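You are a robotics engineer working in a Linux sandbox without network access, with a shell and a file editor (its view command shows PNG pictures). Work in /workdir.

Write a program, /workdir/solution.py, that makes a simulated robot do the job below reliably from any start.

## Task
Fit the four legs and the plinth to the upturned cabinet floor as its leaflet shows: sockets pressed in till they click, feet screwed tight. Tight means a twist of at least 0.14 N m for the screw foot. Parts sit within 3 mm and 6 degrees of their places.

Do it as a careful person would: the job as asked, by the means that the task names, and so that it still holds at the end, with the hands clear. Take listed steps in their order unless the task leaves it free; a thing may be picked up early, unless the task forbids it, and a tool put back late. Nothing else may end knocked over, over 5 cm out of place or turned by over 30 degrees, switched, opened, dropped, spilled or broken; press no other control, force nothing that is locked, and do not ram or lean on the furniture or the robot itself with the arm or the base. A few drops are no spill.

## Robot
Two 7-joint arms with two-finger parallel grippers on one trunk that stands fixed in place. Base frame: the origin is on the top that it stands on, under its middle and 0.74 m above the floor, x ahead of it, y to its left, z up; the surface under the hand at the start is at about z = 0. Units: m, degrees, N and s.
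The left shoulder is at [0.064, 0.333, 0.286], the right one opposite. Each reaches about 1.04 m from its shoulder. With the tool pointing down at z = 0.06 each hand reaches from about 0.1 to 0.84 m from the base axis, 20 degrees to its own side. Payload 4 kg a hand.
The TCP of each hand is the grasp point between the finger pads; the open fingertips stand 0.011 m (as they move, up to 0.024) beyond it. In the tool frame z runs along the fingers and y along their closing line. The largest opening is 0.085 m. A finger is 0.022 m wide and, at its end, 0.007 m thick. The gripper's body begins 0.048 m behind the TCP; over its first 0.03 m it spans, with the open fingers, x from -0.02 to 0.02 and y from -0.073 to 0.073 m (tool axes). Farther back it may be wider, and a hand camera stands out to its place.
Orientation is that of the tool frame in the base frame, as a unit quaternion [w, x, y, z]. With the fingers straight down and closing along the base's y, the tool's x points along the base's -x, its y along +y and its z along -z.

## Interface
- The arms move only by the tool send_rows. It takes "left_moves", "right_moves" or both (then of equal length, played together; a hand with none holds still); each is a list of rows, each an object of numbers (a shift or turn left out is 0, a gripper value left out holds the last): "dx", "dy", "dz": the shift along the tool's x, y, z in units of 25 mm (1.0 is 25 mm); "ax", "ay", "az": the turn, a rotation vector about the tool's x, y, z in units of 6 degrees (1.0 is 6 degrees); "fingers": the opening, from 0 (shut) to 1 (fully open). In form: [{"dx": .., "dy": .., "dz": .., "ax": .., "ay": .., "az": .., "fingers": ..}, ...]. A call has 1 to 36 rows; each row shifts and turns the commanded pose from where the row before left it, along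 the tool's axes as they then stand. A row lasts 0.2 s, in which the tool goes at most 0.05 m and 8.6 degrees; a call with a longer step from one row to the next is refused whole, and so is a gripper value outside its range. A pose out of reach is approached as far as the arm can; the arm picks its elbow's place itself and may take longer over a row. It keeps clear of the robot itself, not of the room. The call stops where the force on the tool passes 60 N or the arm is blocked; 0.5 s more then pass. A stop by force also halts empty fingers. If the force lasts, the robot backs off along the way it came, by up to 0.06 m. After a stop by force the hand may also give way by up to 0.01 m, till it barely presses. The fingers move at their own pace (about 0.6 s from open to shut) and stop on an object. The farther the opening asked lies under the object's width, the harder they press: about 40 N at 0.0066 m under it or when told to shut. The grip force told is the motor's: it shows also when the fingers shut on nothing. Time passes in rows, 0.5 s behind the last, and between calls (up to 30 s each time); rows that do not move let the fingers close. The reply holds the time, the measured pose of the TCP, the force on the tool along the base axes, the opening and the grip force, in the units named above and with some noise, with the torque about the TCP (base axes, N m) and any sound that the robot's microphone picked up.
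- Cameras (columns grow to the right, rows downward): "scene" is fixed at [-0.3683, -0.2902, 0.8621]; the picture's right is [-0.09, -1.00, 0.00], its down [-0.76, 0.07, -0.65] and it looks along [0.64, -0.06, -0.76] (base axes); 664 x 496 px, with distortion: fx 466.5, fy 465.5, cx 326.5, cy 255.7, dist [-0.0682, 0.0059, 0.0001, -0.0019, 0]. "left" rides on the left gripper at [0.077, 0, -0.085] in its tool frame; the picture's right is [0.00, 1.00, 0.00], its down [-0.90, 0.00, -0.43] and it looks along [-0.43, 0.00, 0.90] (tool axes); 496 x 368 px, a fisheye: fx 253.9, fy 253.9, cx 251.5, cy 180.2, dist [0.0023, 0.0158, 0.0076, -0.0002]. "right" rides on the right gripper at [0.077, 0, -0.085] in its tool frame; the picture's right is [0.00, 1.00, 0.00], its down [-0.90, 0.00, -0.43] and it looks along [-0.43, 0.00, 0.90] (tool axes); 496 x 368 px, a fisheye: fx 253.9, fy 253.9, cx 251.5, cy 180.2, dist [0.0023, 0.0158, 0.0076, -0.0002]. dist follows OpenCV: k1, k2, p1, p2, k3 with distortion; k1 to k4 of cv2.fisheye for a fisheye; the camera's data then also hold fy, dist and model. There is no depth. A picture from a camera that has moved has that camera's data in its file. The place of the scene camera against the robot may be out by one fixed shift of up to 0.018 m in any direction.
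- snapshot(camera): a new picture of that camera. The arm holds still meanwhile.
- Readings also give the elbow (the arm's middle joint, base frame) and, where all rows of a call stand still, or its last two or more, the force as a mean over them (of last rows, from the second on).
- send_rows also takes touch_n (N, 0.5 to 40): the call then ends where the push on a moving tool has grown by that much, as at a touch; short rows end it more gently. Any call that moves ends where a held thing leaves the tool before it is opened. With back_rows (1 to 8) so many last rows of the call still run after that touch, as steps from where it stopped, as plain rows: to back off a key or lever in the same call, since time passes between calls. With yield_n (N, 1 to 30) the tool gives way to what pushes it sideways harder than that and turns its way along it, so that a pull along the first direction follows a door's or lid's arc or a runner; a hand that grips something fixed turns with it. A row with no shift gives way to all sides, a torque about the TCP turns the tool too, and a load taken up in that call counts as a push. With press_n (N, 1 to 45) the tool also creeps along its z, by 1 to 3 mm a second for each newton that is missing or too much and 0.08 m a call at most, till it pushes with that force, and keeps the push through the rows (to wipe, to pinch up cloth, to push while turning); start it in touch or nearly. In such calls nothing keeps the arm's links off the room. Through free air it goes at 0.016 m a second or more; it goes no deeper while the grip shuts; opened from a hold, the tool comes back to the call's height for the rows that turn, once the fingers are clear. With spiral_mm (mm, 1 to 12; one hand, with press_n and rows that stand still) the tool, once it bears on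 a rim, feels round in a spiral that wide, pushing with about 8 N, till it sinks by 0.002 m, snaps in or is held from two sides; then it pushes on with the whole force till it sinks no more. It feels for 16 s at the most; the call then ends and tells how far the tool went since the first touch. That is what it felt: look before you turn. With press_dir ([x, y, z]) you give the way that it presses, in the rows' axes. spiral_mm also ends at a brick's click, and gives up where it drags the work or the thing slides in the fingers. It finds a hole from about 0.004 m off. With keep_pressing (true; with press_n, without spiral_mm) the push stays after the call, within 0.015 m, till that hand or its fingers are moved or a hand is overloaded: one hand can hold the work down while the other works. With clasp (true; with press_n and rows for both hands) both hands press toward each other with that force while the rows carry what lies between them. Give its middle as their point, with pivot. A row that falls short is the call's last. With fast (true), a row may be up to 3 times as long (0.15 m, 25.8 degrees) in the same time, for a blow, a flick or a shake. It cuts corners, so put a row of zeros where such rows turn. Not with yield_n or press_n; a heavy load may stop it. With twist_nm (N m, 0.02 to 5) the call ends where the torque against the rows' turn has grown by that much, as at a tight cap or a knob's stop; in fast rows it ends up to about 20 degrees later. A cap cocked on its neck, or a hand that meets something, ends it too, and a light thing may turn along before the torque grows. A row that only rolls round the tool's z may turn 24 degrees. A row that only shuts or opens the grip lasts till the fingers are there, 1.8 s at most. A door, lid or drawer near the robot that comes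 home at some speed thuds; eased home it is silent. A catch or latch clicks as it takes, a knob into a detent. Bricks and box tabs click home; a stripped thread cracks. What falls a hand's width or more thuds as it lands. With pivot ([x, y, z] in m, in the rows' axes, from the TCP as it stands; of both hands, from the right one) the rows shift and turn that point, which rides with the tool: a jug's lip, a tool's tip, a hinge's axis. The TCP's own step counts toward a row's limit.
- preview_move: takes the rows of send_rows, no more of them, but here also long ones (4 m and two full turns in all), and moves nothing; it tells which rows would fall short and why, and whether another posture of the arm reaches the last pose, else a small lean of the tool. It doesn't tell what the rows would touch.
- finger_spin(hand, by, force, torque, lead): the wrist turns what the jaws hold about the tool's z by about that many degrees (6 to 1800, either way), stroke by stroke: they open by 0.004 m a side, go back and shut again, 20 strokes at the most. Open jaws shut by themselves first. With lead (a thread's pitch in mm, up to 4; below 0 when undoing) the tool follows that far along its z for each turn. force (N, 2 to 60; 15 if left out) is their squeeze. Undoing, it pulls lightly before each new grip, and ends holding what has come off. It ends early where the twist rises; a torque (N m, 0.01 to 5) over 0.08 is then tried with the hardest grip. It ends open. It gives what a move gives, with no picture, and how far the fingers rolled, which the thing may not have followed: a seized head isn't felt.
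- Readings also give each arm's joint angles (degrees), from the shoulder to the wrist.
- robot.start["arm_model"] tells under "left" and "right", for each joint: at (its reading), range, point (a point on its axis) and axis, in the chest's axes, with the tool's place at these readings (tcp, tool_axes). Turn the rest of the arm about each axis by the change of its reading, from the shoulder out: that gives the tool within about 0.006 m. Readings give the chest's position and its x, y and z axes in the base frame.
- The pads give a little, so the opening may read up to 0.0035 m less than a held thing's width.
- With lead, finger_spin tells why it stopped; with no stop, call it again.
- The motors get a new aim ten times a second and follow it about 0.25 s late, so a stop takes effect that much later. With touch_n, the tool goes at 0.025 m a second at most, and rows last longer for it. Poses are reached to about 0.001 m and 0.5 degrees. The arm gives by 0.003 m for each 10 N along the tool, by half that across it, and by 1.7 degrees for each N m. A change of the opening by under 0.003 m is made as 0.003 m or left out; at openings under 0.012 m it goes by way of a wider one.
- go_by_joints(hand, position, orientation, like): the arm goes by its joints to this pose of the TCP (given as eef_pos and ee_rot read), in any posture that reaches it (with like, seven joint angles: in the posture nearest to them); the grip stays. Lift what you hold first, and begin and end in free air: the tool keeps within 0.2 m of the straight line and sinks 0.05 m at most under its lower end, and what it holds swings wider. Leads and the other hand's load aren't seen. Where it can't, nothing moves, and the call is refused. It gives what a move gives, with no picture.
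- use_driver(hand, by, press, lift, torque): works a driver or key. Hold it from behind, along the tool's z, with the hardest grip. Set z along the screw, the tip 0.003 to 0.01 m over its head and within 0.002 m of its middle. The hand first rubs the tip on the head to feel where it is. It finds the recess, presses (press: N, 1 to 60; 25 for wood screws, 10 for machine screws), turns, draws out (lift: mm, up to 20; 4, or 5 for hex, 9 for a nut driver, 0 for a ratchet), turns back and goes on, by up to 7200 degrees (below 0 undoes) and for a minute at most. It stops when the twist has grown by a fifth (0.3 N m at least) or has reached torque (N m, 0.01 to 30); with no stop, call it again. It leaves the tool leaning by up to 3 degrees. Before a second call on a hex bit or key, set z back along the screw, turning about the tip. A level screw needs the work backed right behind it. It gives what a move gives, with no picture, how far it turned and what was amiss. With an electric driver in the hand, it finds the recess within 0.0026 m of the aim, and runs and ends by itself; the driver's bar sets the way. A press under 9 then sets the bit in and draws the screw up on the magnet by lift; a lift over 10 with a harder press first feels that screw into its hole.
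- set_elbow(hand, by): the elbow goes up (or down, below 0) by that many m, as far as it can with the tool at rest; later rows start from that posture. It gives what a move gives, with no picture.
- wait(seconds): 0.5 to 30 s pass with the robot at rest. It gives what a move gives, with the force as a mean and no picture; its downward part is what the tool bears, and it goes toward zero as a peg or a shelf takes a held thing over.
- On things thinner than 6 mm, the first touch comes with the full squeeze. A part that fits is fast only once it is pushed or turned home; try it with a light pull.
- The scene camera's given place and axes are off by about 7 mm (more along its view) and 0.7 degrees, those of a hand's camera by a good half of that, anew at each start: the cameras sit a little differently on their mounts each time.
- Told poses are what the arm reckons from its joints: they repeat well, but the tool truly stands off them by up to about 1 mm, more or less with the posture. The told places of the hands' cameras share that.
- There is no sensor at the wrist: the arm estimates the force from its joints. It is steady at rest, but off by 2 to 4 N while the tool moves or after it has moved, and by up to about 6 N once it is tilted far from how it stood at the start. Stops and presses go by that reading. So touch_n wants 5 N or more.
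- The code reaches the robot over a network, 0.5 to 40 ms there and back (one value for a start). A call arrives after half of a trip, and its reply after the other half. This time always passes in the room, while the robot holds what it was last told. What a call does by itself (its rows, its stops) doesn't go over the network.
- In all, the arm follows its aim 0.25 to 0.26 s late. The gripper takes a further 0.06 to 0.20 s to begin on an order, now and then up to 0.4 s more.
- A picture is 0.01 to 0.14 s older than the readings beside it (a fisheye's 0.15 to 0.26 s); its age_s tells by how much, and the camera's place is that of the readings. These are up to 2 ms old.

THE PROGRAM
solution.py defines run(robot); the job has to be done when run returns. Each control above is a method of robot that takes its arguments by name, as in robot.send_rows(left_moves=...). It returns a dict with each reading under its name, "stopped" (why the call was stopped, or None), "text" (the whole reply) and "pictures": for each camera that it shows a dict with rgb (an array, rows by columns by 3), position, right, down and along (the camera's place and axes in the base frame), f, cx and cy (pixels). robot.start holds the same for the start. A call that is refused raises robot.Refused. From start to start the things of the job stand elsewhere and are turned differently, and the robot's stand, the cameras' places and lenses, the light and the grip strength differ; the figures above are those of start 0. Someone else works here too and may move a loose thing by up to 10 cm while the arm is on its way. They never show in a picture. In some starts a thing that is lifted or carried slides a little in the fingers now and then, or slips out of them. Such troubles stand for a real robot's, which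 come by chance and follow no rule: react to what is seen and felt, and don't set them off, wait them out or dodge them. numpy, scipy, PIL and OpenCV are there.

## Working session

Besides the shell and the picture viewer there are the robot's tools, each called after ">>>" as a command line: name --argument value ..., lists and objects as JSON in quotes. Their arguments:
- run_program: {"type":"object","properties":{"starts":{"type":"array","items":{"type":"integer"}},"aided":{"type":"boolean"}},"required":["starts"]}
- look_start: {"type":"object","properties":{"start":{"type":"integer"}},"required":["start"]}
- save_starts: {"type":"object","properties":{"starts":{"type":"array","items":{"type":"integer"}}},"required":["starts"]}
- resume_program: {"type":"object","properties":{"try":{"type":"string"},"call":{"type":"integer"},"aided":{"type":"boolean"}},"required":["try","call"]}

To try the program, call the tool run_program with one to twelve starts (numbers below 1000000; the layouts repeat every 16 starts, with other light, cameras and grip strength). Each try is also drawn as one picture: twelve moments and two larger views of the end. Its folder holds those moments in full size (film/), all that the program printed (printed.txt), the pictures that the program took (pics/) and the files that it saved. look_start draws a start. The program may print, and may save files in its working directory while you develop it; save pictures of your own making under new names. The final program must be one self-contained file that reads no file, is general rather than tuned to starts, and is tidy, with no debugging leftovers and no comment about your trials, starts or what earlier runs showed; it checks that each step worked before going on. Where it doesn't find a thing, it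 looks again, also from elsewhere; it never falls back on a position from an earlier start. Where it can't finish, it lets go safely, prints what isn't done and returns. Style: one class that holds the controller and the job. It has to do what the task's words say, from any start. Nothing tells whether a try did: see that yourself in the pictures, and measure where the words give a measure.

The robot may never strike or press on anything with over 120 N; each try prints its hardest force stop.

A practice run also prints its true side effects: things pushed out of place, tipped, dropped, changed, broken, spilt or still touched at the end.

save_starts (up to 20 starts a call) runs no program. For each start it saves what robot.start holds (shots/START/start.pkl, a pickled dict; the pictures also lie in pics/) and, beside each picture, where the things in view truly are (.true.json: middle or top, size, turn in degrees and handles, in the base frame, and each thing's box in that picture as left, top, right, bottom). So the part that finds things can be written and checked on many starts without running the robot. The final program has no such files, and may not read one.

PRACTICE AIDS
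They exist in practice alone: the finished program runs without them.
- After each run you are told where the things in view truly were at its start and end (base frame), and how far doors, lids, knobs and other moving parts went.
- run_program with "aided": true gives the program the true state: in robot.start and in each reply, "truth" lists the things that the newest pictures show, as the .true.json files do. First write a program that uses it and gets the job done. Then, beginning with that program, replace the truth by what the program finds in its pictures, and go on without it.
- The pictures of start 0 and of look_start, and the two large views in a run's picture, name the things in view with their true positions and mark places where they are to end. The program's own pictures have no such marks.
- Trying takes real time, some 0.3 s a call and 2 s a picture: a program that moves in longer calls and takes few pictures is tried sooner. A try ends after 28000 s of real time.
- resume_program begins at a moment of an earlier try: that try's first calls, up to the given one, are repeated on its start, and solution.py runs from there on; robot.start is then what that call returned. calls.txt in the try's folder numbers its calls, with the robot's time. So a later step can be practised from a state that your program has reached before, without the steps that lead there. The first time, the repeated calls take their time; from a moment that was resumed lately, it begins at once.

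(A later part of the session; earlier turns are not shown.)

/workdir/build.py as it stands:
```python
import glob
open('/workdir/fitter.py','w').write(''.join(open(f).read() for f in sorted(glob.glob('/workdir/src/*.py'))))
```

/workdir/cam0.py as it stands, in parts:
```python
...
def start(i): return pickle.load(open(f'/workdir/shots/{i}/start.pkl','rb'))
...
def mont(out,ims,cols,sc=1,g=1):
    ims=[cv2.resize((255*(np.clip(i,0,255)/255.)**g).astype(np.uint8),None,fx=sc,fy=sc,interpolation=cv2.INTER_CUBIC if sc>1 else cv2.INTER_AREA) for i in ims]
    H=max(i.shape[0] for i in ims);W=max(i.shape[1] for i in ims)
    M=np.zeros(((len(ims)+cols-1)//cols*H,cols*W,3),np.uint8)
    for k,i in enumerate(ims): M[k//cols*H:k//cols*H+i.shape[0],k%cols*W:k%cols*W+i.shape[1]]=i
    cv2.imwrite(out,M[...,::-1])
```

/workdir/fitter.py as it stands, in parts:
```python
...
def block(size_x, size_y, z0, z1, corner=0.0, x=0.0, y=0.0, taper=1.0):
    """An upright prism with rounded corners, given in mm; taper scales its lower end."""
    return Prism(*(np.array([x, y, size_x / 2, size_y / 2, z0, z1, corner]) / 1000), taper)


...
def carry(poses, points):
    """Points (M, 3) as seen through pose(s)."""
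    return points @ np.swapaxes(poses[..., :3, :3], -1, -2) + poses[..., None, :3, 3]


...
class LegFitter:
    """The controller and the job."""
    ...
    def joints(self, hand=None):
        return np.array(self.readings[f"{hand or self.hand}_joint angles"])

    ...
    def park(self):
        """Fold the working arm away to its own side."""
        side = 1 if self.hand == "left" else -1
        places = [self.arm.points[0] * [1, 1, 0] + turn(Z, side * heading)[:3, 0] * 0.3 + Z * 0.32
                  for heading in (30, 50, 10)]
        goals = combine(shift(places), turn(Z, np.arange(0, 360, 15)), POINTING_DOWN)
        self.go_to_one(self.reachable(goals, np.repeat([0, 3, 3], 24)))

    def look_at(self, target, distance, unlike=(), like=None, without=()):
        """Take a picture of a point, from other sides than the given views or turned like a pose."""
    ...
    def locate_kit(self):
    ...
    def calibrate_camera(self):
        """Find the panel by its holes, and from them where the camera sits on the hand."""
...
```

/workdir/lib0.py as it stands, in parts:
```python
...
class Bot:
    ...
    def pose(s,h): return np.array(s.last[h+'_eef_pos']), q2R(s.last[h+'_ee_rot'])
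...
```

```bash
cd /workdir && cat src/10_vision.py src/20_robot.py src/90_tail.py
```

```text
# -------------------------------------------------------------------------------- pictures


def camera_pose(picture):
    pose = shift(picture["position"])
    pose[:3, :3] = np.transpose([picture["right"], picture["down"], picture["along"]])
    return pose


def project(view, points):
    """Pixel coordinates of points; those behind the camera fall outside the picture."""
    x, y, z = np.moveaxis((points - view.pose[:3, 3]) @ view.pose[:3, :3], -1, 0)
    lens, k = view.lens, view.lens["dist"]
    off_axis = np.hypot(x, y) + 1e-9
    if lens["model"] == "fisheye":
        radius = np.minimum(np.arctan2(off_axis, z), 1.5)
        radius = radius * np.polyval([k[3], k[2], k[1], k[0], 1], radius ** 2)
    else:
        radius = np.minimum(off_axis / np.maximum(z, 1e-6), 1.5)
        radius = radius * np.polyval([k[4], k[1], k[0], 1], radius ** 2)
    return np.stack([lens["cx"] + lens["f"] * radius * x / off_axis,
                     lens["cy"] + lens["fy"] * radius * y / off_axis], -1)


def sight_lines(view, pixels):
    """Unit directions in the base frame through pixels (N, 2) of a hand camera."""
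    lens, k = view.lens, view.lens["dist"]
    flat = (pixels - [lens["cx"], lens["cy"]]) / [lens["f"], lens["fy"]]
    off_axis = norm(flat)
    for _ in range(8):
        off_axis = norm(flat) / np.polyval([k[3], k[2], k[1], k[0], 1], off_axis ** 2)
    return np.c_[unit(flat) * np.sin(off_axis)[:, None], np.cos(off_axis)] @ view.pose[:3, :3].T


def sample(image, pixels):
    """An image's values at pixel coordinates, 0 outside it."""
    flat = pixels.reshape(-1, 2).astype(np.float32)
    grid = np.resize(flat, (len(flat) // 1024 + 1, 1024, 2))
    values = cv2.remap(image, grid, None, cv2.INTER_LINEAR).reshape(-1, *image.shape[2:])
    return values[:len(flat)].reshape(pixels.shape[:-1] + image.shape[2:])


def paint(mask, view, pose, prisms, value=1):
    """Fill the outline of a body into a mask."""
    for prism in prisms:
        low, high = rims(prism)
        cuts = np.linspace(0, 1, int((prism.z1 - prism.z0) / 0.06) + 2)
        for a, b in zip(cuts, cuts[1:]):
            pixels = project(view, carry(pose, np.r_[low + (high - low) * a,
                                                     low + (high - low) * b]))
            if (norm(pixels - [view.lens["cx"], view.lens["cy"]]) < 1.35 * view.lens["f"]).any():
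                hull = cv2.convexHull(np.round(pixels * 16).astype(np.int32))
                cv2.fillConvexPoly(mask, hull, value, shift=4)
    return mask


def unhidden(view, centres, radii):
    """Where a hand camera's picture is not covered by the spheres or by the lens rim."""
    mask = np.zeros(view.rgb.shape[:2], np.uint8)
    cv2.circle(mask, (int(view.lens["cx"]), int(view.lens["cy"])), int(1.05 * view.lens["f"]), 1,
               -1)
    arc = np.linspace(0, 2 * np.pi, 12, endpoint=False)[:, None]
    for centre, radius in zip(centres, radii):
        line = centre - view.pose[:3, 3]
        if norm(line) > 1.5 * radius and angle(line, view.pose[:3, 2]) < 80:
            across = unit(np.cross(line, view.pose[:3, 0]))
            ring = across * np.cos(arc) + np.cross(unit(line), across) * np.sin(arc)
            pixels = project(view, centre + ring * (1.04 * radius + 0.0005))
            cv2.fillConvexPoly(mask, cv2.convexHull(np.round(pixels).astype(np.int32)), 0)
    return mask


def find_kit(views, cell=0.01):
    """The kit's rough pose, from its green mat with the white panel on it, and the match."""
    xs, ys = np.arange(-0.3, 1.2, cell), np.arange(-1.1, 1.1, cell)
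    ground = np.stack(np.meshgrid(xs, ys, [0.015]), -1)[:, :, 0]
    total, count = np.zeros(ground.shape[:2] + (2,)), np.zeros(ground.shape[:2])
    for view in views:
        pixels = project(view, ground)
        seen = sample(view.free, pixels) > 0
        rgb = sample(cv2.GaussianBlur(view.rgb, (0, 0), 1.5), pixels) + 10
        green = rgb @ [-1, 2, -1] / rgb.sum(-1)
        white = rgb.min(-1) / np.median(rgb.min(-1)[seen])
        total[seen] += np.c_[np.clip((green[seen] - np.median(green[seen])) / 0.06, -0.3, 1),
                             np.clip((white[seen] - 1) / 0.5, -0.3, 1)]
        count += seen
    evidence = (total / np.maximum(count, 1)[..., None]).astype(np.float32)
    window = np.stack(np.meshgrid(*[np.arange(-56, 57) * cell] * 2, [0.0]), -1)[:, :, 0]
    best = (0.0, None)
    for heading in range(0, 360, 2):
        x, y, _ = np.moveaxis(window @ turn(Z, heading)[:3, :3], -1, 0)
        panel = (abs(x) < 0.18) & (abs(y) < 0.11)
        mat = (abs(x) < 0.45) & (abs(y - 0.045) < 0.165) & ~panel
        around = (abs(x) < 0.5) & (abs(y - 0.045) < 0.215) & ~mat
        kernels = mat / mat.sum() - around / around.sum(), (panel / panel.sum() - mat / mat.sum())
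        score = sum(cv2.filter2D(evidence[..., i], -1, kernel, borderType=cv2.BORDER_CONSTANT)
                    for i, kernel in enumerate(kernels))
        row, column = np.unravel_index(score.argmax(), score.shape)
        if score.max() > best[0]:
            best = score.max(), shift([xs[column], ys[row], 0]) @ turn(Z, heading)
    return best[1], best[0]


def find_holes(view):
    """Pixel centres of the small dark spots on a white ground."""
    blue = view.rgb[..., 2]
    ground = cv2.medianBlur(blue.astype(np.uint8), 31).astype(np.float32) + 1
    shade = cv2.GaussianBlur(blue, (0, 0), 0.7) / ground
    labels, _ = ndimage.label(shade < 0.75)
    found = []
    for number, box in enumerate(ndimage.find_objects(labels), 1):
        wide = tuple(slice(s.start - 4, s.stop + 4) for s in box)
        sizes = [s.stop - s.start for s in box]
        if (not 3 <= min(sizes) <= max(sizes) <= 24 or min(s.start for s in wide) < 0
                or wide[0].stop > blue.shape[0] or wide[1].stop > blue.shape[1]):
            continue
        spot = ndimage.binary_dilation(labels[wide] == number, iterations=2)
        around = view.rgb[wide][~spot].mean(0)
        if (view.free[wide].all() and shade[wide][~spot].min() > 0.8 and shade[wide].min() < 0.62
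                and around.min() > 0.8 * around.max() and around.min() > 110):
            weight = np.clip((0.9 - shade[wide]) / 0.35, 0, 1) * spot
            row, column = ndimage.center_of_mass(weight)
            found.append((wide[1].start + column, wide[0].start + row))
    return np.reshape(found, (-1, 2))


def on_panel(view, pixels):
    lines = sight_lines(view, pixels)
    return view.pose[:3, 3] + lines * ((PANEL_TOP - view.pose[2, 3]) / lines[:, 2:])


def match_holes(view, panel, tolerance):
    """The numbers and the pixels of the panel's holes that a picture shows."""
    pixels = find_holes(view)
    if not len(pixels):
        return np.zeros(0, int), pixels
    gaps = norm(carry(panel, HOLES)[:, None] - on_panel(view, pixels))
    numbers = np.flatnonzero(gaps.min(1) < tolerance)
    return numbers, pixels[gaps.argmin(1)[numbers]]


def find_panel(view, rough):
    """The panel's pose from its holes, either way round near a rough pose; None if unsure."""
    spots = on_panel(view, find_holes(view))
    best = (6, None)
    for (a, b), (i, j) in itertools.product(itertools.permutations(spots, 2),
                                            itertools.combinations(range(8), 2)):
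        span, known = b - a, HOLES[j] - HOLES[i]
        if norm(known) < 0.2 or abs(norm(span) - norm(known)) > 0.015:
            continue
        pose = turn(Z, np.degrees(np.arctan2(span[1], span[0]) - np.arctan2(known[1], known[0])))
        pose[:3, 3] = (a + b) / 2 - pose[:3, :3] @ (HOLES[i] + HOLES[j]) / 2
        gaps = norm(carry(pose, HOLES)[:, None] - spots).min(1)
        score = (gaps < 0.009).sum() + 1 / (1 + 1000 * gaps.mean())
        if score > best[0] and norm(pose[:3, 3] - rough[:3, 3]) < 0.07:
            best = score, pose
    if best[1] is None:
        return None
    # The holes lie nearer to the back edge than to the front edge, which tells the two apart.
    ways = best[1], best[1] @ shift(Y * (LEGS[0, 1] + LEGS[2, 1])) @ turn(Z, 180)
    strip = np.array([[x, y, PANEL_TOP] for x in np.linspace(-0.1, 0.1, 9)
                      for y in (-0.102, -0.095, 0.095, 0.102)])
    return max(ways, key=lambda way: sample(view.rgb[..., 2],
                                            project(view, carry(way, strip))).mean())


def seen_from(view, mount):
    """The same picture with another place of the camera on the hand."""
    return SimpleNamespace(**{**vars(view), "pose": view.tool @ mount})


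def calibrate(views, mount, panel):
    """The camera's place on the hand and the panel's pose that best explain the holes seen."""
    def apply(step):
        return mount @ nudge(step), panel @ nudge(np.r_[step[6:9], 0, 0, step[9]])

    def misses(step):
        new_mount, new_panel = apply(step)
        return np.concatenate(
            [(project(seen_from(view, new_mount), carry(new_panel, HOLES[numbers])) - pixels).ravel()
             for view, (numbers, pixels) in zip(views, matches)]
            + [step[:6] / [0.02, 0.02, 0.02, 0.04, 0.04, 0.04], [step[8] / 0.001]])

    step = np.zeros(10)
    for tolerance in (0.017, 0.008, 0.003):
        matches = [match_holes(seen_from(view, apply(step)[0]), apply(step)[1], tolerance)
                   for view in views]
        step = least_squares(misses, step, x_scale=0.001, loss="cauchy").x
    count = sum(len(numbers) for numbers, _ in matches)
    return (*apply(step), count, np.sqrt(np.mean(misses(step) ** 2)))


# ------------------------------------------------------------------------------- the robot

FULLY_OPEN = 0.085
JOINT_SPEED = 20.0


class Setback(Exception):
    """A step did not work; it may be tried again."""


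class LegFitter:
    """The controller and the job."""

    def __init__(self, robot):
        self.robot = robot
        self.readings = dict(robot.start)
        self.hand = "right"
        self.arms, self.mounts = {}, {}
        for hand in ("left", "right"):
            model = robot.start["arm_model"][hand]
            tool = shift(model["tcp"])
            tool[:3, :3] = Rotation.from_matrix(np.transpose(model["tool_axes"])).as_matrix()
            low, high = np.transpose(model["range"])
            self.arms[hand] = SimpleNamespace(
                at=np.array(model["at"]), points=np.array(model["point"]), tool=tool,
                axes=unit(np.array(model["axis"])), chest=robot.start["chest position"],
                low=low + [6, 6, 6, 12, 8, 5, 8], high=high - [6, 6, 6, 1.5, 8, 5, 8])
            self.mounts[hand] = inverse(self.tool(hand)) @ camera_pose(robot.start["pictures"][hand])
        self.kit = self.panel = self.held = None
        self.things = []
        self.clutter = []
        self.random = np.random.default_rng(0)

    # ---- readings and commands

    @property
    def arm(self):
        return self.arms[self.hand]

    def tool(self, hand=None):
        w, x, y, z = self.readings[f"{hand or self.hand}_ee_rot"]
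        pose = shift(self.readings[f"{hand or self.hand}_eef_pos"])
        pose[:3, :3] = Rotation.from_quat([x, y, z, w]).as_matrix()
        return pose

    def joints(self, hand=None):
        return np.array(self.readings[f"{hand or self.hand}_joint angles"])

    def opening(self, hand=None):
        return min(self.readings[f"{hand or self.hand}_width"], FULLY_OPEN)

    def command(self, name, **arguments):
        try:
            reply = getattr(self.robot, name)(**arguments)
        except self.robot.Refused as refusal:
            raise Setback(f"{name} was refused: {refusal}") from refusal
        self.readings.update(reply)
        return reply

    def send(self, rows, **options):
        return self.command("send_rows", **{f"{self.hand}_moves": rows}, **options)

    def set_fingers(self, opening):
        return self.send([{"fingers": float(opening / FULLY_OPEN)}])

    def rows_to(self, goal, step=0.03, turn_step=5.0):
        """Rows that take the tool straight to a pose."""
        change = inverse(self.tool()) @ goal
        twist = Rotation.from_matrix(change[:3, :3]).as_rotvec(degrees=True)
        count = min(int(max(norm(change[:3, 3]) / step, norm(twist) / turn_step)) + 1, 33)
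        moves = [np.r_[change[:3, 3] @ turn(twist, i / count)[:3, :3] / 0.025, twist / 6] / count
                 for i in range(count)]
        return [dict(zip(("dx", "dy", "dz", "ax", "ay", "az"), move.tolist())) for move in moves]

    def move(self, goal, step=0.03):
        """Go straight to a pose through free air."""
        reply = self.send(self.rows_to(goal, step))
        if reply["stopped"]:
            raise Setback(f"a move was stopped: {reply['stopped']}")

    def make_view(self, picture, hand=None):
        view = SimpleNamespace(rgb=picture["rgb"].astype(np.float32), lens=picture, hand=hand,
                               pose=camera_pose(picture))
        view.free = np.ones(view.rgb.shape[:2], np.uint8)
        if hand:
            view.tool = self.tool(hand)
            view.pose = view.tool @ self.mounts[hand]
            spheres = hand_spheres(self.opening(hand))
            spheres = spheres[spheres[:, 2] > -0.09]
            view.free = unhidden(view, carry(view.tool, spheres[:, :3]), spheres[:, 3])
        return view

    def picture(self):
        """A picture of the working hand's camera, taken once the arm has come to rest."""
        self.command("wait", seconds=0.5)
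        reply = self.command("snapshot", camera=self.hand)
        return self.make_view(reply["pictures"][self.hand], self.hand)

    # ---- planning moves

    def obstacles(self, without=()):
        bodies = [(np.eye(4), TABLE), (np.eye(4), TRUNK)] + self.clutter
        if self.kit is not None:
            bodies += [(self.kit, KIT),
                       (self.kit @ shift(LEAFLET_FOOT) @ turn(X, LEAFLET_LEAN), LEAFLET)]
        bodies += [(thing.pose, SOLIDS[thing.kind]) for thing in self.things
                   if thing is not self.held and not any(thing is other for other in without)]
        idle = "left" if self.hand == "right" else "right"
        _, centres, radii = arm_spheres(self.arms[idle], self.joints(idle)[None], FULLY_OPEN)
        large = radii > 0.02
        return bodies + [(np.eye(4), [Prism(x, y, r, r, z - r, z + r, r, 1.0)
                                      for (x, y, z), r in zip(centres[0, large], radii[large])])]

    def clearance(self, joints, bodies, opening=None):
        """The least gap between the bodies and the arm with what it holds, for each posture."""
        tools, centres, radii = arm_spheres(self.arm, joints, opening or self.opening())
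        gaps = (distance_to(bodies, centres, 0.11) - radii).min(1)
        if self.held:
            load = carry(tools @ self.held.grip, filling(self.held.kind, 0.012))
            gaps = np.minimum(gaps, distance_to(bodies, load, 0.035).min(1))
        return np.minimum(gaps, 0.035)

    def effort(self, joints, since=None):
        """Roughly the seconds needed to reach the postures, plus a toll for awkward ones."""
        change = abs(joints - (self.joints() if since is None else since))
        return (change.max(-1) + 0.1 * change.sum(-1)) / JOINT_SPEED + self.awkwardness(joints)

    @staticmethod
    def awkwardness(joints):
        size = abs(joints)
        return (size[..., 2] / 40 + np.maximum(size[..., 4] - 60, 0) / 15
                + np.maximum(15 - size[..., 5], 0) / 5 + np.maximum(30 - size[..., 3], 0) / 8)

    def reachable(self, goals, costs, margin=0.015, opening=None):
        """Yield (index, posture) for goals that the arm can take in free air, cheapest first."""
        rough, index = arm_postures(self.arm, goals)
        order = np.argsort(np.broadcast_to(costs, len(goals))[index] + self.effort(rough))
        bodies = self.obstacles()
        for batch in np.array_split(order, len(order) // 60 + 1):
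            if len(batch):
                joints, valid = arm_settle(self.arm, rough[batch], goals[index[batch]])
                valid &= self.clearance(joints, bodies, opening) > margin
                yield from zip(index[batch][valid], joints[valid])

    def hop_is_clear(self, start, end, bodies):
        """Whether a straight move of the joints keeps clear and near the tool's straight way."""
        path = np.linspace(start, end, int(abs(end - start).max() / 1.5) + 4)
        places = arm_chain(self.arm, path)[0][:, :3, 3]
        if (norm(places - np.linspace(places[0], places[-1], len(path))).max() > 0.17
                or places[:, 2].min() < places[[0, -1], 2].min() - 0.04):
            return False
        gaps = self.clearance(path, bodies)
        from_start, from_end = abs(path - start).max(1), abs(path - end).max(1)
        wanted = np.minimum(gaps[0] + 0.0004 * from_start, gaps[-1] + 0.0004 * from_end) - 0.002
        return (gaps >= np.minimum(wanted, 0.018)).all()

    def raised(self, joints, rise):
        """A posture like the given one, with the tool higher and drawn in if need be."""
        tool = arm_chain(self.arm, joints[None])[0][0]
        inward = unit((self.arm.points[0] - tool[:3, 3]) * [1, 1, 0])
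        goals = shift(rise * (Z + np.outer([0, 0.5, 1, -0.5], inward))) @ tool
        postures, valid = arm_settle(self.arm, np.tile(joints, (4, 1)), goals, steps=8)
        return postures[valid][0] if valid.any() else joints

    def route(self, goal):
        """Postures that lead clear of everything to the goal, or None."""
        start, bodies = self.joints(), self.obstacles()
        middle = (start + goal) / 2

        def detours():
            yield []
            for rise in (0.0, 0.06, 0.12, 0.2):
                yield [self.raised(middle, rise)]
            for rise in (0.04, 0.09, 0.15):
                first, last = self.raised(start, rise), self.raised(goal, rise)
                yield from ([first], [last], [first, last])
                yield [first, self.raised((first + last) / 2, rise / 2), last]
            for _ in range(40):
                first, last = (self.raised(end, self.random.uniform(0.02, 0.12))
                               for end in (start, goal))
                between = self.raised((first + last) / 2, self.random.uniform(0, 0.15))
                between = between + self.random.normal(0, [15, 12, 20, 15, 15, 20, 30])
                yield [first, np.clip(between, self.arm.low, self.arm.high), last]

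        for stops in detours():
            way = [start, *stops, goal]
            if all(self.hop_is_clear(a, b, bodies) for a, b in zip(way, way[1:])):
                return way[1:]
        return None

    def follow(self, route):
        for posture in route:
            if abs(posture - self.joints()).max() < 0.8:
                continue
            goal = arm_chain(self.arm, posture[None])[0][0]
            x, y, z, w = Rotation.from_matrix(goal[:3, :3]).as_quat().tolist()
            reply = self.command("go_by_joints", hand=self.hand, position=goal[:3, 3].tolist(),
                                 orientation=[w, x, y, z], like=posture.tolist())
            if reply["stopped"]:
                raise Setback(f"a move was stopped: {reply['stopped']}")

    def go_to_one(self, options, tries=8):
        """Go to the first (label, posture) that can be reached and return its label."""
        for label, posture in itertools.islice(options, tries):
            route = self.route(posture)
            if route is not None:
                try:
                    self.follow(route)
                    return label
                except Setback as setback:
                    print(f"Taking another way, as {setback}")
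        raise Setback("there is no clear way for the arm")

    def park(self):
        """Fold the working arm away to its own side."""
        side = 1 if self.hand == "left" else -1
        places = [self.arm.points[0] * [1, 1, 0] + turn(Z, side * heading)[:3, 0] * 0.3 + Z * 0.32
                  for heading in (30, 50, 10)]
        goals = combine(shift(places), turn(Z, np.arange(0, 360, 15)), POINTING_DOWN)
        self.go_to_one(self.reachable(goals, np.repeat([0, 3, 3], 24)))

    def look_at(self, target, distance, unlike=(), like=None, without=()):
        """Take a picture of a point, from other sides than the given views or turned like a pose."""
        leans = np.r_[[np.eye(4)], turn(turn(Z, np.arange(0, 360, 45))[:, :3, 0], [[20], [40]])
                      .reshape(-1, 4, 4)]
        tools = combine(leans, turn(Z, np.arange(0, 360, 20)), POINTING_DOWN)
        aims = carry(self.mounts[self.hand], distance * unit(np.array(
            [[0, -0.15, 1], [-0.35, -0.2, 1], [0.35, -0.2, 1], [0, -0.4, 1]])))
        goals = shift(target) @ combine(tools, shift(-aims))
        lines = (goals @ self.mounts[self.hand])[:, :3, 3] - target
        costs = np.tile([0, 0.7, 0.7, 0.7], len(tools)) + angle(goals[:, :3, 2], -Z) / 25
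        costs += np.maximum(angle(lines, Z) - 35, 0) / 3
        for view in unlike:
            costs += np.maximum(42 - angle(lines, view.pose[:3, 3] - target), 0) / 2.5
        if like is not None:
            costs += turn_between(goals, like) / 2
        sight = target + lines[:, None] * np.linspace(0.2, 0.9, 10)[:, None]
        costs += np.maximum(0.025 - distance_to(self.obstacles(without)[1:], sight).min(1), 0) * 250
        self.go_to_one(self.reachable(goals, costs, margin=0.02))
        return self.picture()

    # ---- finding the work

    def locate_kit(self):
        views = [self.make_view(picture, name if name in self.arms else None)
                 for name, picture in self.robot.start["pictures"].items()]
        for self.hand in self.arms:
            self.move(shift(Z * max(0.33 - self.tool()[2, 3], 0)) @ self.tool())
        for _ in range(4):
            self.kit, match = find_kit(views)
            if match > 0.5:
                return
            self.move(shift(0.04 * Z) @ self.tool() @ turn(Z, 40))
            views.append(self.picture())
        raise Setback("the kit is not in sight")

    def calibrate_camera(self):
        """Find the panel by its holes, and from them where the camera sits on the hand."""
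        middle, views = self.kit[:3, 3] + PANEL_TOP * Z, []
        outward = middle - self.arm.points[0]
        facing = turn(Z, np.degrees(np.arctan2(outward[1], outward[0])))
        for heading, lean, distance in ((45, 0, 0.3), (90, 20, 0.27), (135, 0, 0.24),
                                        (180, -20, 0.27), (225, 0, 0.24), (270, 20, 0.27),
                                        (315, 0, 0.3), (225, -20, 0.33), (135, 20, 0.33)):
            like = facing @ turn(Z, heading) @ POINTING_DOWN @ turn(Y, lean)
            views.append(self.look_at(middle, distance, like=like))
            if self.panel is None:
                self.panel = find_panel(views[-1], self.kit)
            if self.panel is not None and len(views) >= 6:
                mount, panel, count, miss = calibrate(views, self.mounts[self.hand], self.panel)
                if count >= 28 and miss < 0.7:
                    self.mounts[self.hand], self.panel = mount, panel
                    self.kit = panel @ turn(Z, 0 if panel[:3, 0] @ self.kit[:3, 0] > 0 else 180)
                    return
        raise Setback("the panel's holes are not in sight")


def run(robot):
    LegFitter(robot).run()
```

```bash
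cd /workdir && cat cam0.py mont.py tab.py; ls runs/* | head -120; python3 tab.py 0 5
```

```text
import numpy as np, cv2, pickle
def proj(p,X):
    X=np.atleast_2d(X)-p['position']
    c=X@np.array([p['right'],p['down'],p['along']]).T
    k=p['dist']
    if p['model']=='fisheye':
        r=np.hypot(c[:,0],c[:,1])+1e-12; t=np.arctan2(r,c[:,2]); t2=t*t
        d=t*(1+t2*(k[0]+t2*(k[1]+t2*(k[2]+t2*k[3]))))/r
        x,y=c[:,0]*d,c[:,1]*d
    else:
        a,b=c[:,0]/c[:,2],c[:,1]/c[:,2]; r2=a*a+b*b; g=1+r2*(k[0]+r2*(k[1]+r2*k[4]))
        x=a*g+2*k[2]*a*b+k[3]*(r2+2*a*a); y=b*g+k[2]*(r2+2*b*b)+2*k[3]*a*b
    return np.c_[p['f']*x+p['cx'],p['fy']*y+p['cy']]
def ray(p,uv):
    uv=np.atleast_2d(np.array(uv,float)); K=np.array([[p['f'],0,p['cx']],[0,p['fy'],p['cy']],[0,0,1]])
    f=cv2.fisheye.undistortPoints if p['model']=='fisheye' else cv2.undistortPoints
    n=f(uv[:,None],K,np.array(p['dist']))[:,0]
    d=np.c_[n,np.ones(len(n))]@np.array([p['right'],p['down'],p['along']])
    return d/np.linalg.norm(d,axis=1)[:,None]
def onz(p,uv,z):
    d=ray(p,uv); return p['position']+d*((z-p['position'][2])/d[:,2])[:,None]
def start(i): return pickle.load(open(f'/workdir/shots/{i}/start.pkl','rb'))
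def ortho(p,z,x0,x1,y0,y1,res):
    X,Y=np.meshgrid(np.arange(x0,x1,res),np.arange(y1,y0,-res))
    uv=proj(p,np.c_[X.ravel(),Y.ravel(),np.full(X.size,z)]).reshape(*X.shape,2).astype(np.float32)
    return cv2.remap(p['rgb'],uv[...,0],uv[...,1],cv2.INTER_LINEAR)[...,::-1].copy()
def snap(run,name):
    d=pickle.load(open(f'/workdir/runs/{run}/snap_{name}.pkl','rb'))
    p=list(d['pictures'].values())[0]; p['hand']=list(d['pictures'])[0]; p['d']=d
    return p
def mont(out,ims,cols,sc=1,g=1):
    ims=[cv2.resize((255*(np.clip(i,0,255)/255.)**g).astype(np.uint8),None,fx=sc,fy=sc,interpolation=cv2.INTER_CUBIC if sc>1 else cv2.INTER_AREA) for i in ims]
    H=max(i.shape[0] for i in ims);W=max(i.shape[1] for i in ims)
    M=np.zeros(((len(ims)+cols-1)//cols*H,cols*W,3),np.uint8)
    for k,i in enumerate(ims): M[k//cols*H:k//cols*H+i.shape[0],k%cols*W:k%cols*W+i.shape[1]]=i
    cv2.imwrite(out,M[...,::-1])
import sys,cv2,numpy as np
# usage: mont.py out cols scale files...
out,cols,sc=sys.argv[1],int(sys.argv[2]),float(sys.argv[3])
ims=[]
for f in sys.argv[4:]:
    g=1
    crop=None
    if '@' in f: f,c=f.split('@'); c=c.split(','); crop=list(map(int,c[:4])); g=float(c[4]) if len(c)>4 else 1
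    im=cv2.imread(f)
    if crop: im=im[crop[1]:crop[3],crop[0]:crop[2]]
    if g!=1: im=(255*(im/255.)**g).astype(np.uint8)
    im=cv2.resize(im,None,fx=sc,fy=sc,interpolation=cv2.INTER_CUBIC if sc>1 else cv2.INTER_AREA)
    cv2.putText(im,f.split('/')[-1][:-4],(3,12),0,0.45,(0,255,255),1)
    ims.append(im)
H=max(i.shape[0] for i in ims);W=max(i.shape[1] for i in ims)
rows=(len(ims)+cols-1)//cols
M=np.zeros((rows*H,cols*W,3),np.uint8)
for k,i in enumerate(ims): M[k//cols*H:k//cols*H+i.shape[0],k%cols*W:k%cols*W+i.shape[1]]=i
cv2.imwrite(out,M)
import json,glob,sys,pickle
for i in map(int,sys.argv[1:]):
    T={}
    for c in ['scene','left','right']:
        for t in json.load(open(f'shots/{i}/pics/000_{c}.true.json'))['things']:
            T[(t['name'],tuple(t['centre']))]=t
    d=pickle.load(open(f'shots/{i}/start.pkl','rb'))
    print('---',i,d['left_eef_pos'],d['right_eef_pos'],d['chest position'],d['arm_model']['right']['point'][0])
    for k in sorted(T):
        t=T[k]
        print(' ',t['name'][:13].ljust(13),t['centre'],t['yaw'],t['tilt'],t['foot_top_z'], {a:b for a,b in t.items() if a not in('name','centre','yaw','tilt','foot_top_z','box','size')} or '', t['size'] if t['name'][0] in 'pc' else '')
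runs/002_start0:
calls.txt
film
film.png
pics
printed.txt
snap_1.pkl
solution.py

runs/003_start0:
calls.txt
film
film.png
pics
printed.txt
snap_1.pkl
snap_10.pkl
snap_11.pkl
snap_12.pkl
snap_2.pkl
snap_3.pkl
snap_4.pkl
snap_5.pkl
snap_6.pkl
snap_7.pkl
snap_8.pkl
snap_9.pkl
solution.py

runs/004_start0:
calls.txt
film
film.png
pics
printed.txt
snap_23.pkl
snap_cl0.pkl
snap_cl1.pkl
snap_cl2.pkl
snap_cl3.pkl
snap_cl4.pkl
snap_cr0.pkl
snap_cr1.pkl
snap_cr2.pkl
snap_cr3.pkl
snap_cr4.pkl
snap_cr5.pkl
snap_h0.pkl
snap_h135.pkl
snap_h45.pkl
snap_h90.pkl
snap_s0.pkl
snap_s1.pkl
snap_s2.pkl
snap_s3.pkl
snap_s4.pkl
snap_s5.pkl
snap_s6.pkl
solution.py

runs/005_start0:
calls.txt
film
film.png
pics
printed.txt
snap_a0.pkl
snap_a1.pkl
snap_a2.pkl
snap_a3.pkl
snap_a4.pkl
snap_a5.pkl
snap_a6.pkl
snap_a7.pkl
snap_b0.pkl
snap_b1.pkl
snap_b2.pkl
snap_b3.pkl
snap_b4.pkl
snap_b5.pkl
snap_b6.pkl
snap_b7.pkl
snap_b8.pkl
snap_c0.pkl
snap_c1.pkl
snap_c2.pkl
snap_c3.pkl
snap_c4.pkl
snap_c5.pkl
snap_c6.pkl
snap_c7.pkl
snap_c8.pkl
snap_d0.pkl
snap_d1.pkl
snap_d2.pkl
snap_d3.pkl
snap_e.pkl
solution.py

runs/006_start0:
calls.txt
film
film.png
pics
printed.txt
snap_cl0.pkl
snap_cl1.pkl
snap_cl2.pkl
snap_cl3.pkl
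snap_cl4.pkl
snap_cl5.pkl
snap_cr0.pkl
snap_cr1.pkl
snap_cr2.pkl
snap_cr3.pkl
snap_cr4.pkl
snap_cr5.pkl
snap_cr6.pkl
snap_f0.pkl
snap_f45.pkl
--- 0 [0.3751, -0.0242, 0.2711] [0.4246, -0.5684, 0.254] [0.0001, -0.0, 0.2858] [0.06, -0.33, -0.1283]
  cabinet floor [0.417, -0.347, 0.018] -45.0 0 [0.009, 0.027]  [0.36, 0.22, 0.018]
  leg kit board [0.449, -0.315, 0.018] -45.0 0 [0.0, 0.035]  
  leg leaflet   [0.643, -0.121, 0.133] -45.0 0 [0.0, 0.265]  
  leg socket    [-0.028, -0.146, 0.019] 53.0 0 [0.0, 0.038]  
  leg socket    [0.109, -0.116, 0.031] -85.0 4 [0.01, 0.053]  
  leg socket    [0.455, -0.644, 0.019] -70.0 0 [0.0, 0.038]  
  leg socket    [0.614, -0.757, 0.019] -161.0 0 [0.0, 0.038]  
  leg tube      [0.087, 0.048, 0.043] -23.0 0 [0.0, 0.085]  
  leg tube      [0.207, -0.192, 0.052] -145.0 0 [0.009, 0.094]  
  leg tube      [0.549, -0.72, 0.043] 134.0 0 [0.0, 0.085]  
  leg tube      [0.649, -0.699, 0.052] -45.0 0 [0.009, 0.094]  
  plinth board  [0.535, -0.229, 0.047] -45.0 0 [0.009, 0.084]  [0.36, 0.072, 0.075]
  screw foot    [0.14, -0.267, 0.024] 50.0 0 [0.0, 0.047]  
  screw foot    [0.298, -0.064, 0.033] -125.0 0 [0.009, 0.056]  
  screw foot    [0.587, -0.523, 0.035] -45.0 0 [0.011, 0.058]  
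  screw foot    [0.674, -0.622, 0.031] 157.0 44 [-0.01, 0.073]  
--- 5 [0.4591, -0.024, 0.3593] [0.5035, -0.5689, 0.266] [0.0001, 0.0, 0.2858] [0.06, -0.33, -0.1283]
  cabinet floor [0.453, -0.311, 0.018] -45.0 0 [0.009, 0.027]  [0.36, 0.22, 0.018]
  leg kit board [0.484, -0.279, 0.018] -45.0 0 [0.0, 0.035]  
  leg leaflet   [0.678, -0.086, 0.133] -45.0 0 [0.0, 0.265]  
  leg socket    [0.156, -0.242, 0.019] 66.0 0 [0.0, 0.038]  
  leg socket    [0.156, -0.138, 0.03] -45.0 0 [0.011, 0.049]  
  leg socket    [0.406, -0.498, 0.019] 175.0 0 [0.0, 0.038]  
  leg socket    [0.629, -0.641, 0.028] -9.0 27 [-0.002, 0.058]  
  leg tube      [0.043, -0.229, 0.043] 164.0 0 [0.0, 0.085]  
  leg tube      [0.354, -0.059, 0.052] -131.0 0 [0.009, 0.094]  
  leg tube      [0.573, -0.695, 0.043] 93.0 0 [0.0, 0.085]  
  leg tube      [0.77, -0.725, 0.016] 41.0 90 [-0.003, 0.035]  
  plinth board  [0.564, -0.195, 0.047] 135.0 0 [0.009, 0.084]  [0.36, 0.072, 0.075]
  screw foot    [0.218, -0.305, 0.024] -26.0 0 [0.0, 0.047]  
  screw foot    [0.25, -0.112, 0.033] -115.0 28 [-0.004, 0.07]  
  screw foot    [0.655, -0.75, 0.024] -107.0 0 [0.0, 0.047]  
  screw foot    [0.66, -0.518, 0.033] -116.0 28 [-0.003, 0.07]  
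```

View /workdir/start0/pics/000_scene.png

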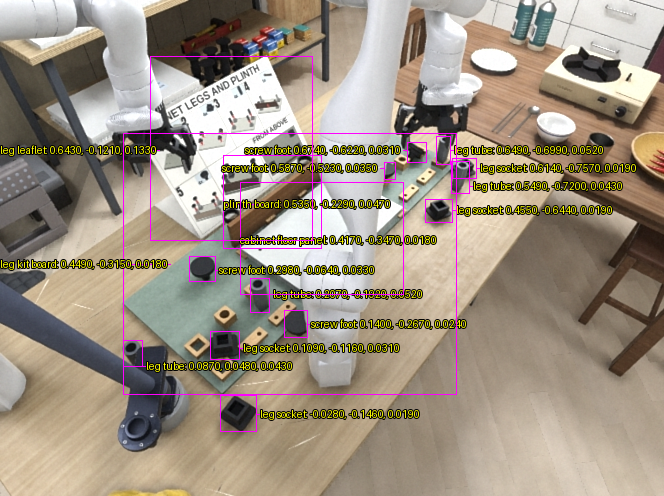

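```bash
cd /workdir && python3 - <<'E'
from cam0 import *
ims=[start(i)['pictures']['right']['rgb'] for i in range(16)]
mont('v/a.png',ims,4,0.8)
import json
from fitter import *
import matplotlib; matplotlib.use('Agg'); import matplotlib.pyplot as plt
E
python3 - <<'E'
import json,numpy as np,cv2
im=np.full((700,1400,3),255,np.uint8)
def P(u,v): return int(700+u*1000),int(300-v*1000)
cv2.rectangle(im,P(-.45,.21),P(.45,-.12),(0,160,0)); cv2.rectangle(im,P(-.18,.11),P(.18,-.11),(0,0,0))
for i in range(16):
    T={}
    for c in ['scene','left','right']:
        for t in json.load(open(f'/workdir/shots/{i}/pics/000_{c}.true.json'))['things']:
            T[(t['name'],tuple(t['centre']))]=t
    c=[t for t in T.values() if t['name'].startswith('cab')][0]['centre']
    R=np.array([[1,-1],[1,1]])/2**.5
    n=0
    for t in T.values():
        if t['name'] in('leg socket','leg tube','screw foot'):
            n+=1
            u,v=R@(np.array(t['centre'][:2])-c[:2])
            col={'leg socket':(0,0,255),'leg tube':(255,0,0),'screw foot':(0,0,0)}[t['name']]
            cv2.circle(im,P(u,v),4,col,-1 if t['tilt']<8 else 1)
    for b,r in (((0,0),47),((.06,-.33),46)):
        u,v=R@(np.array(b)-c[:2]); cv2.circle(im,P(u,v),r,(128,128,128))
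    print(i,n,end='; ')
cv2.imwrite('/workdir/v/b.png',im)
E
```

```text
0 12; 1 12; 2 12; 3 12; 4 12; 5 12; 6 12; 7 12; 8 12; 9 12; 10 12; 11 12; 12 11; 13 12; 14 12; 15 12; Traceback (most recent call last):
  File "<stdin>", line 6, in <module>
ModuleNotFoundError: No module named 'matplotlib'
```

View /workdir/v/a.png

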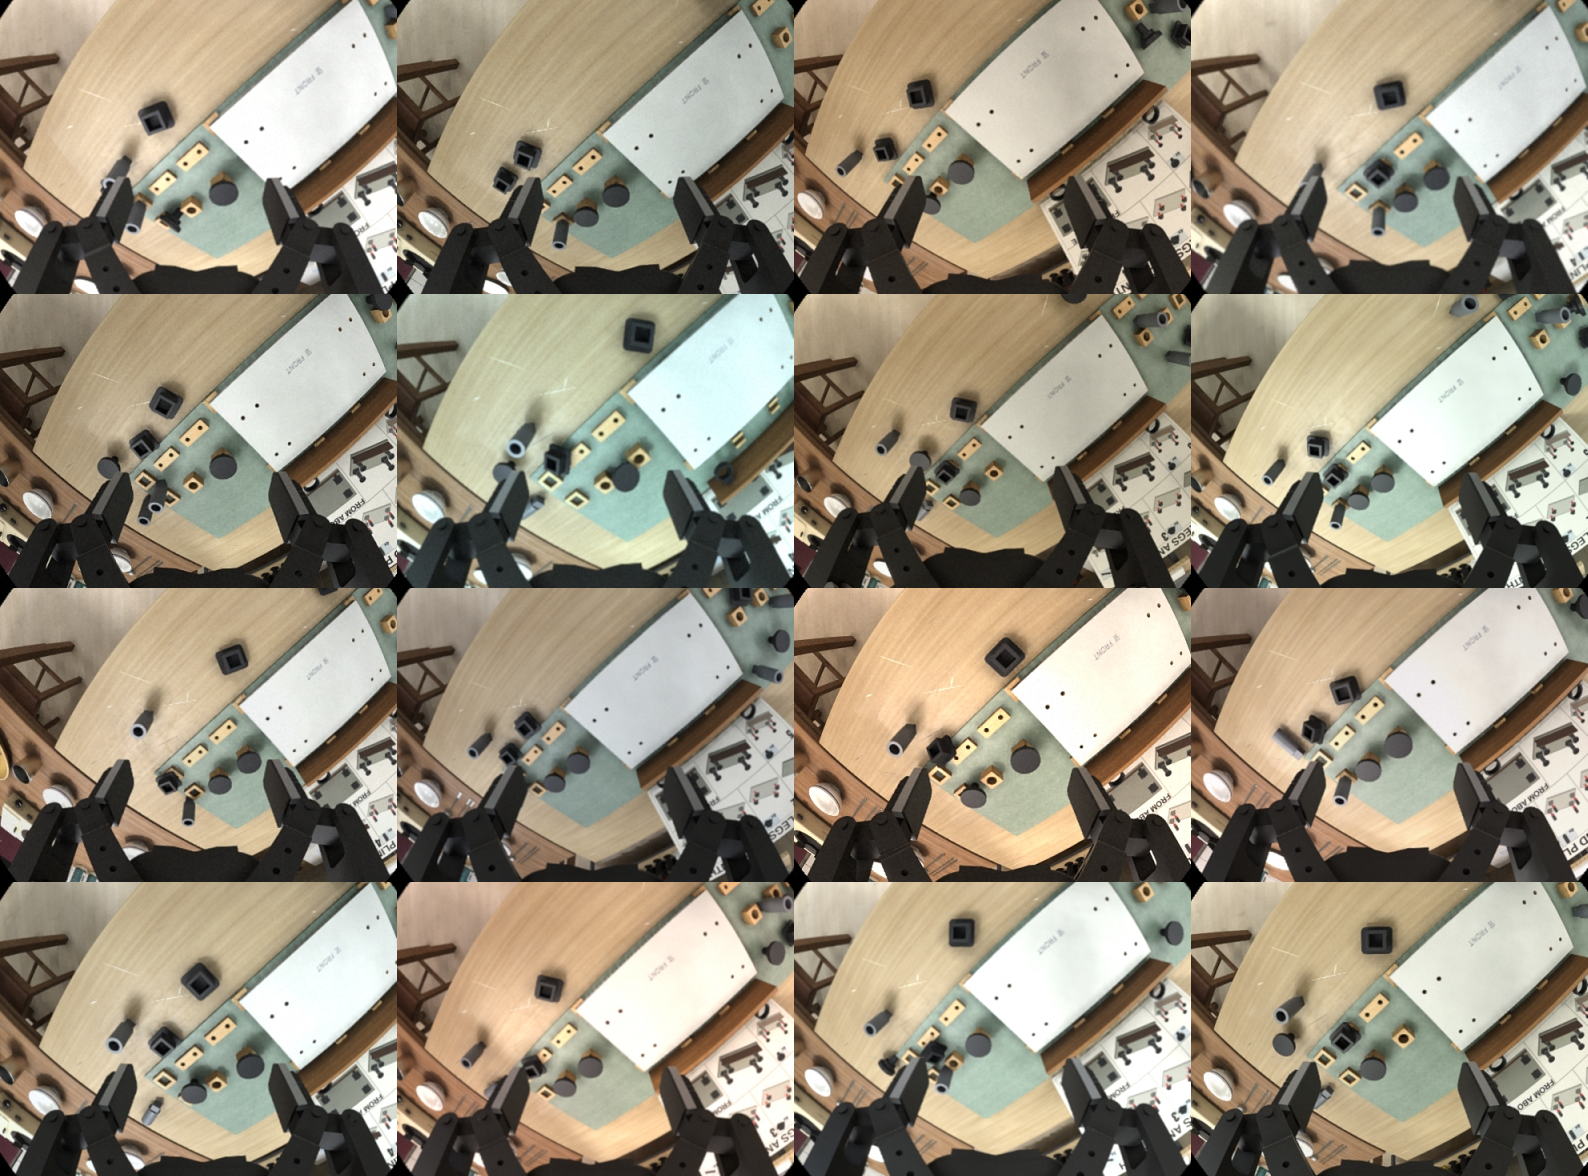

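View /workdir/v/b.png

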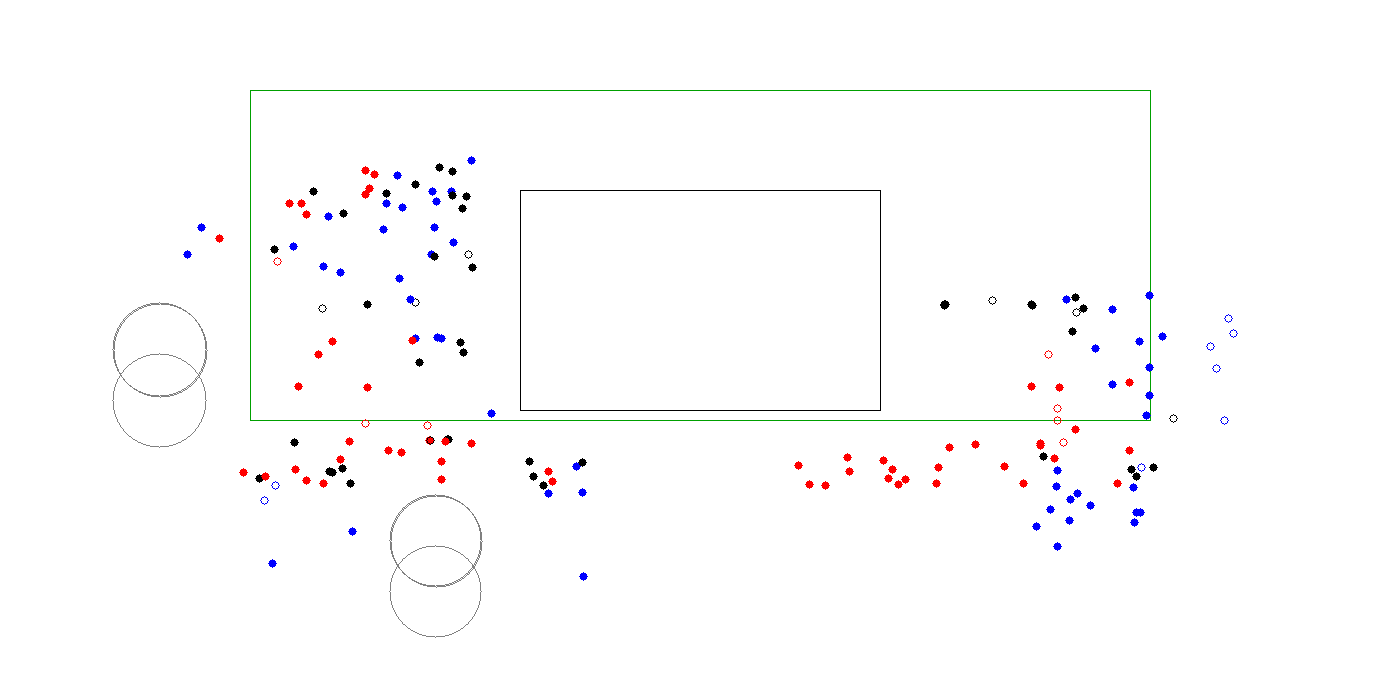

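```bash
cd /workdir && cat > dev.py <<'E'
"""Dev harness: logs calls and views. Not part of the final program."""
import pickle, time, sys, os, traceback
import numpy as np
import fitter
from fitter import *

class Proxy:
    def __init__(s, robot):
        s.r=robot; s.start=robot.start; s.Refused=robot.Refused; s.n=0; s.truth=robot.start.get('truth')
        s.log=open('log.pkl','wb'); pickle.dump(('start',{},robot.start),s.log); s.log.flush()
        s.clock=0
    def __getattr__(s,name):
        f=getattr(s.r,name)
        def call(**k):
            s.n+=1
            try: r=f(**k)
            except s.Refused as e:
                pickle.dump((name,k,str(e)),s.log); s.log.flush(); raise
            if 'truth' in r: s.truth=r['truth']
            s.clock=r.get('clock',s.clock)
            pickle.dump((name,k,r),s.log); s.log.flush()
            return r
        return call

class Replay:
    class Refused(Exception): pass
    def __init__(s,path):
        s.calls=load(path); s.start=s.calls[0][2]; s.n=0; s.truth=s.start.get('truth'); s.clock=0
    def __getattr__(s,name):
        def call(**k):
            s.n+=1
            if s.n>=len(s.calls): raise SystemExit('log ends')
            nm,kk,r=s.calls[s.n]
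            if nm!=name: raise SystemExit(f'replay differs at {s.n}: {name} vs {nm}')
            if isinstance(r,str): raise s.Refused(r)
            if 'truth' in r: s.truth=r['truth']
            s.clock=r.get('clock',s.clock)
            return r
        return call

def load(path):
    out=[]
    with open(path if path.endswith('.pkl') else path+'/log.pkl','rb') as f:
        while True:
            try: out.append(pickle.load(f))
            except (EOFError,pickle.UnpicklingError): return out

def survey_run(robot):
    t0=time.time()
    p=Proxy(robot); f=LegFitter(p)
    def say(*a): print(f'[{p.clock:.0f}s wall {time.time()-t0:.0f} cpu {time.process_time():.0f} #{p.n}]',*a,flush=True)
    f.clutter=[(np.eye(4),(block(3000,3000,0,110),))]
    f.locate_kit(); say('kit',f.kit[:3,3].round(3))
    f.hand='left'; f.park(); f.hand='right'; say('parked')
    f.calibrate_camera(); say('calibrated',f.panel[:3,3].round(4),f.mounts['right'][:3,3].round(4))
    views=[]
    for u,v in ((0.18,-0.15),(0.42,-0.1),(-0.15,-0.2),(-0.36,0.05),(-0.4,-0.17)):
        own=[]
        for _ in range(3):
            try: own.append(f.look_at(carry(f.kit,np.array([[u,v,0.03]]))[0],0.3,unlike=own))
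            except Setback as e: say(e)
            say(u,v,own[-1].pose[:3,3].round(3),f.joints().round(0))
        views+=own
    pickle.dump(dict(kit=f.kit,panel=f.panel,mounts=f.mounts),open('state.pkl','wb'))
    print('start time',t0,'end',time.time())
E
python3 build.py && cat > solution.py <<'E'
import sys
sys.path.insert(0,'/workdir')
import dev
def run(robot): dev.survey_run(robot)
E
```

```text
(no output)
```

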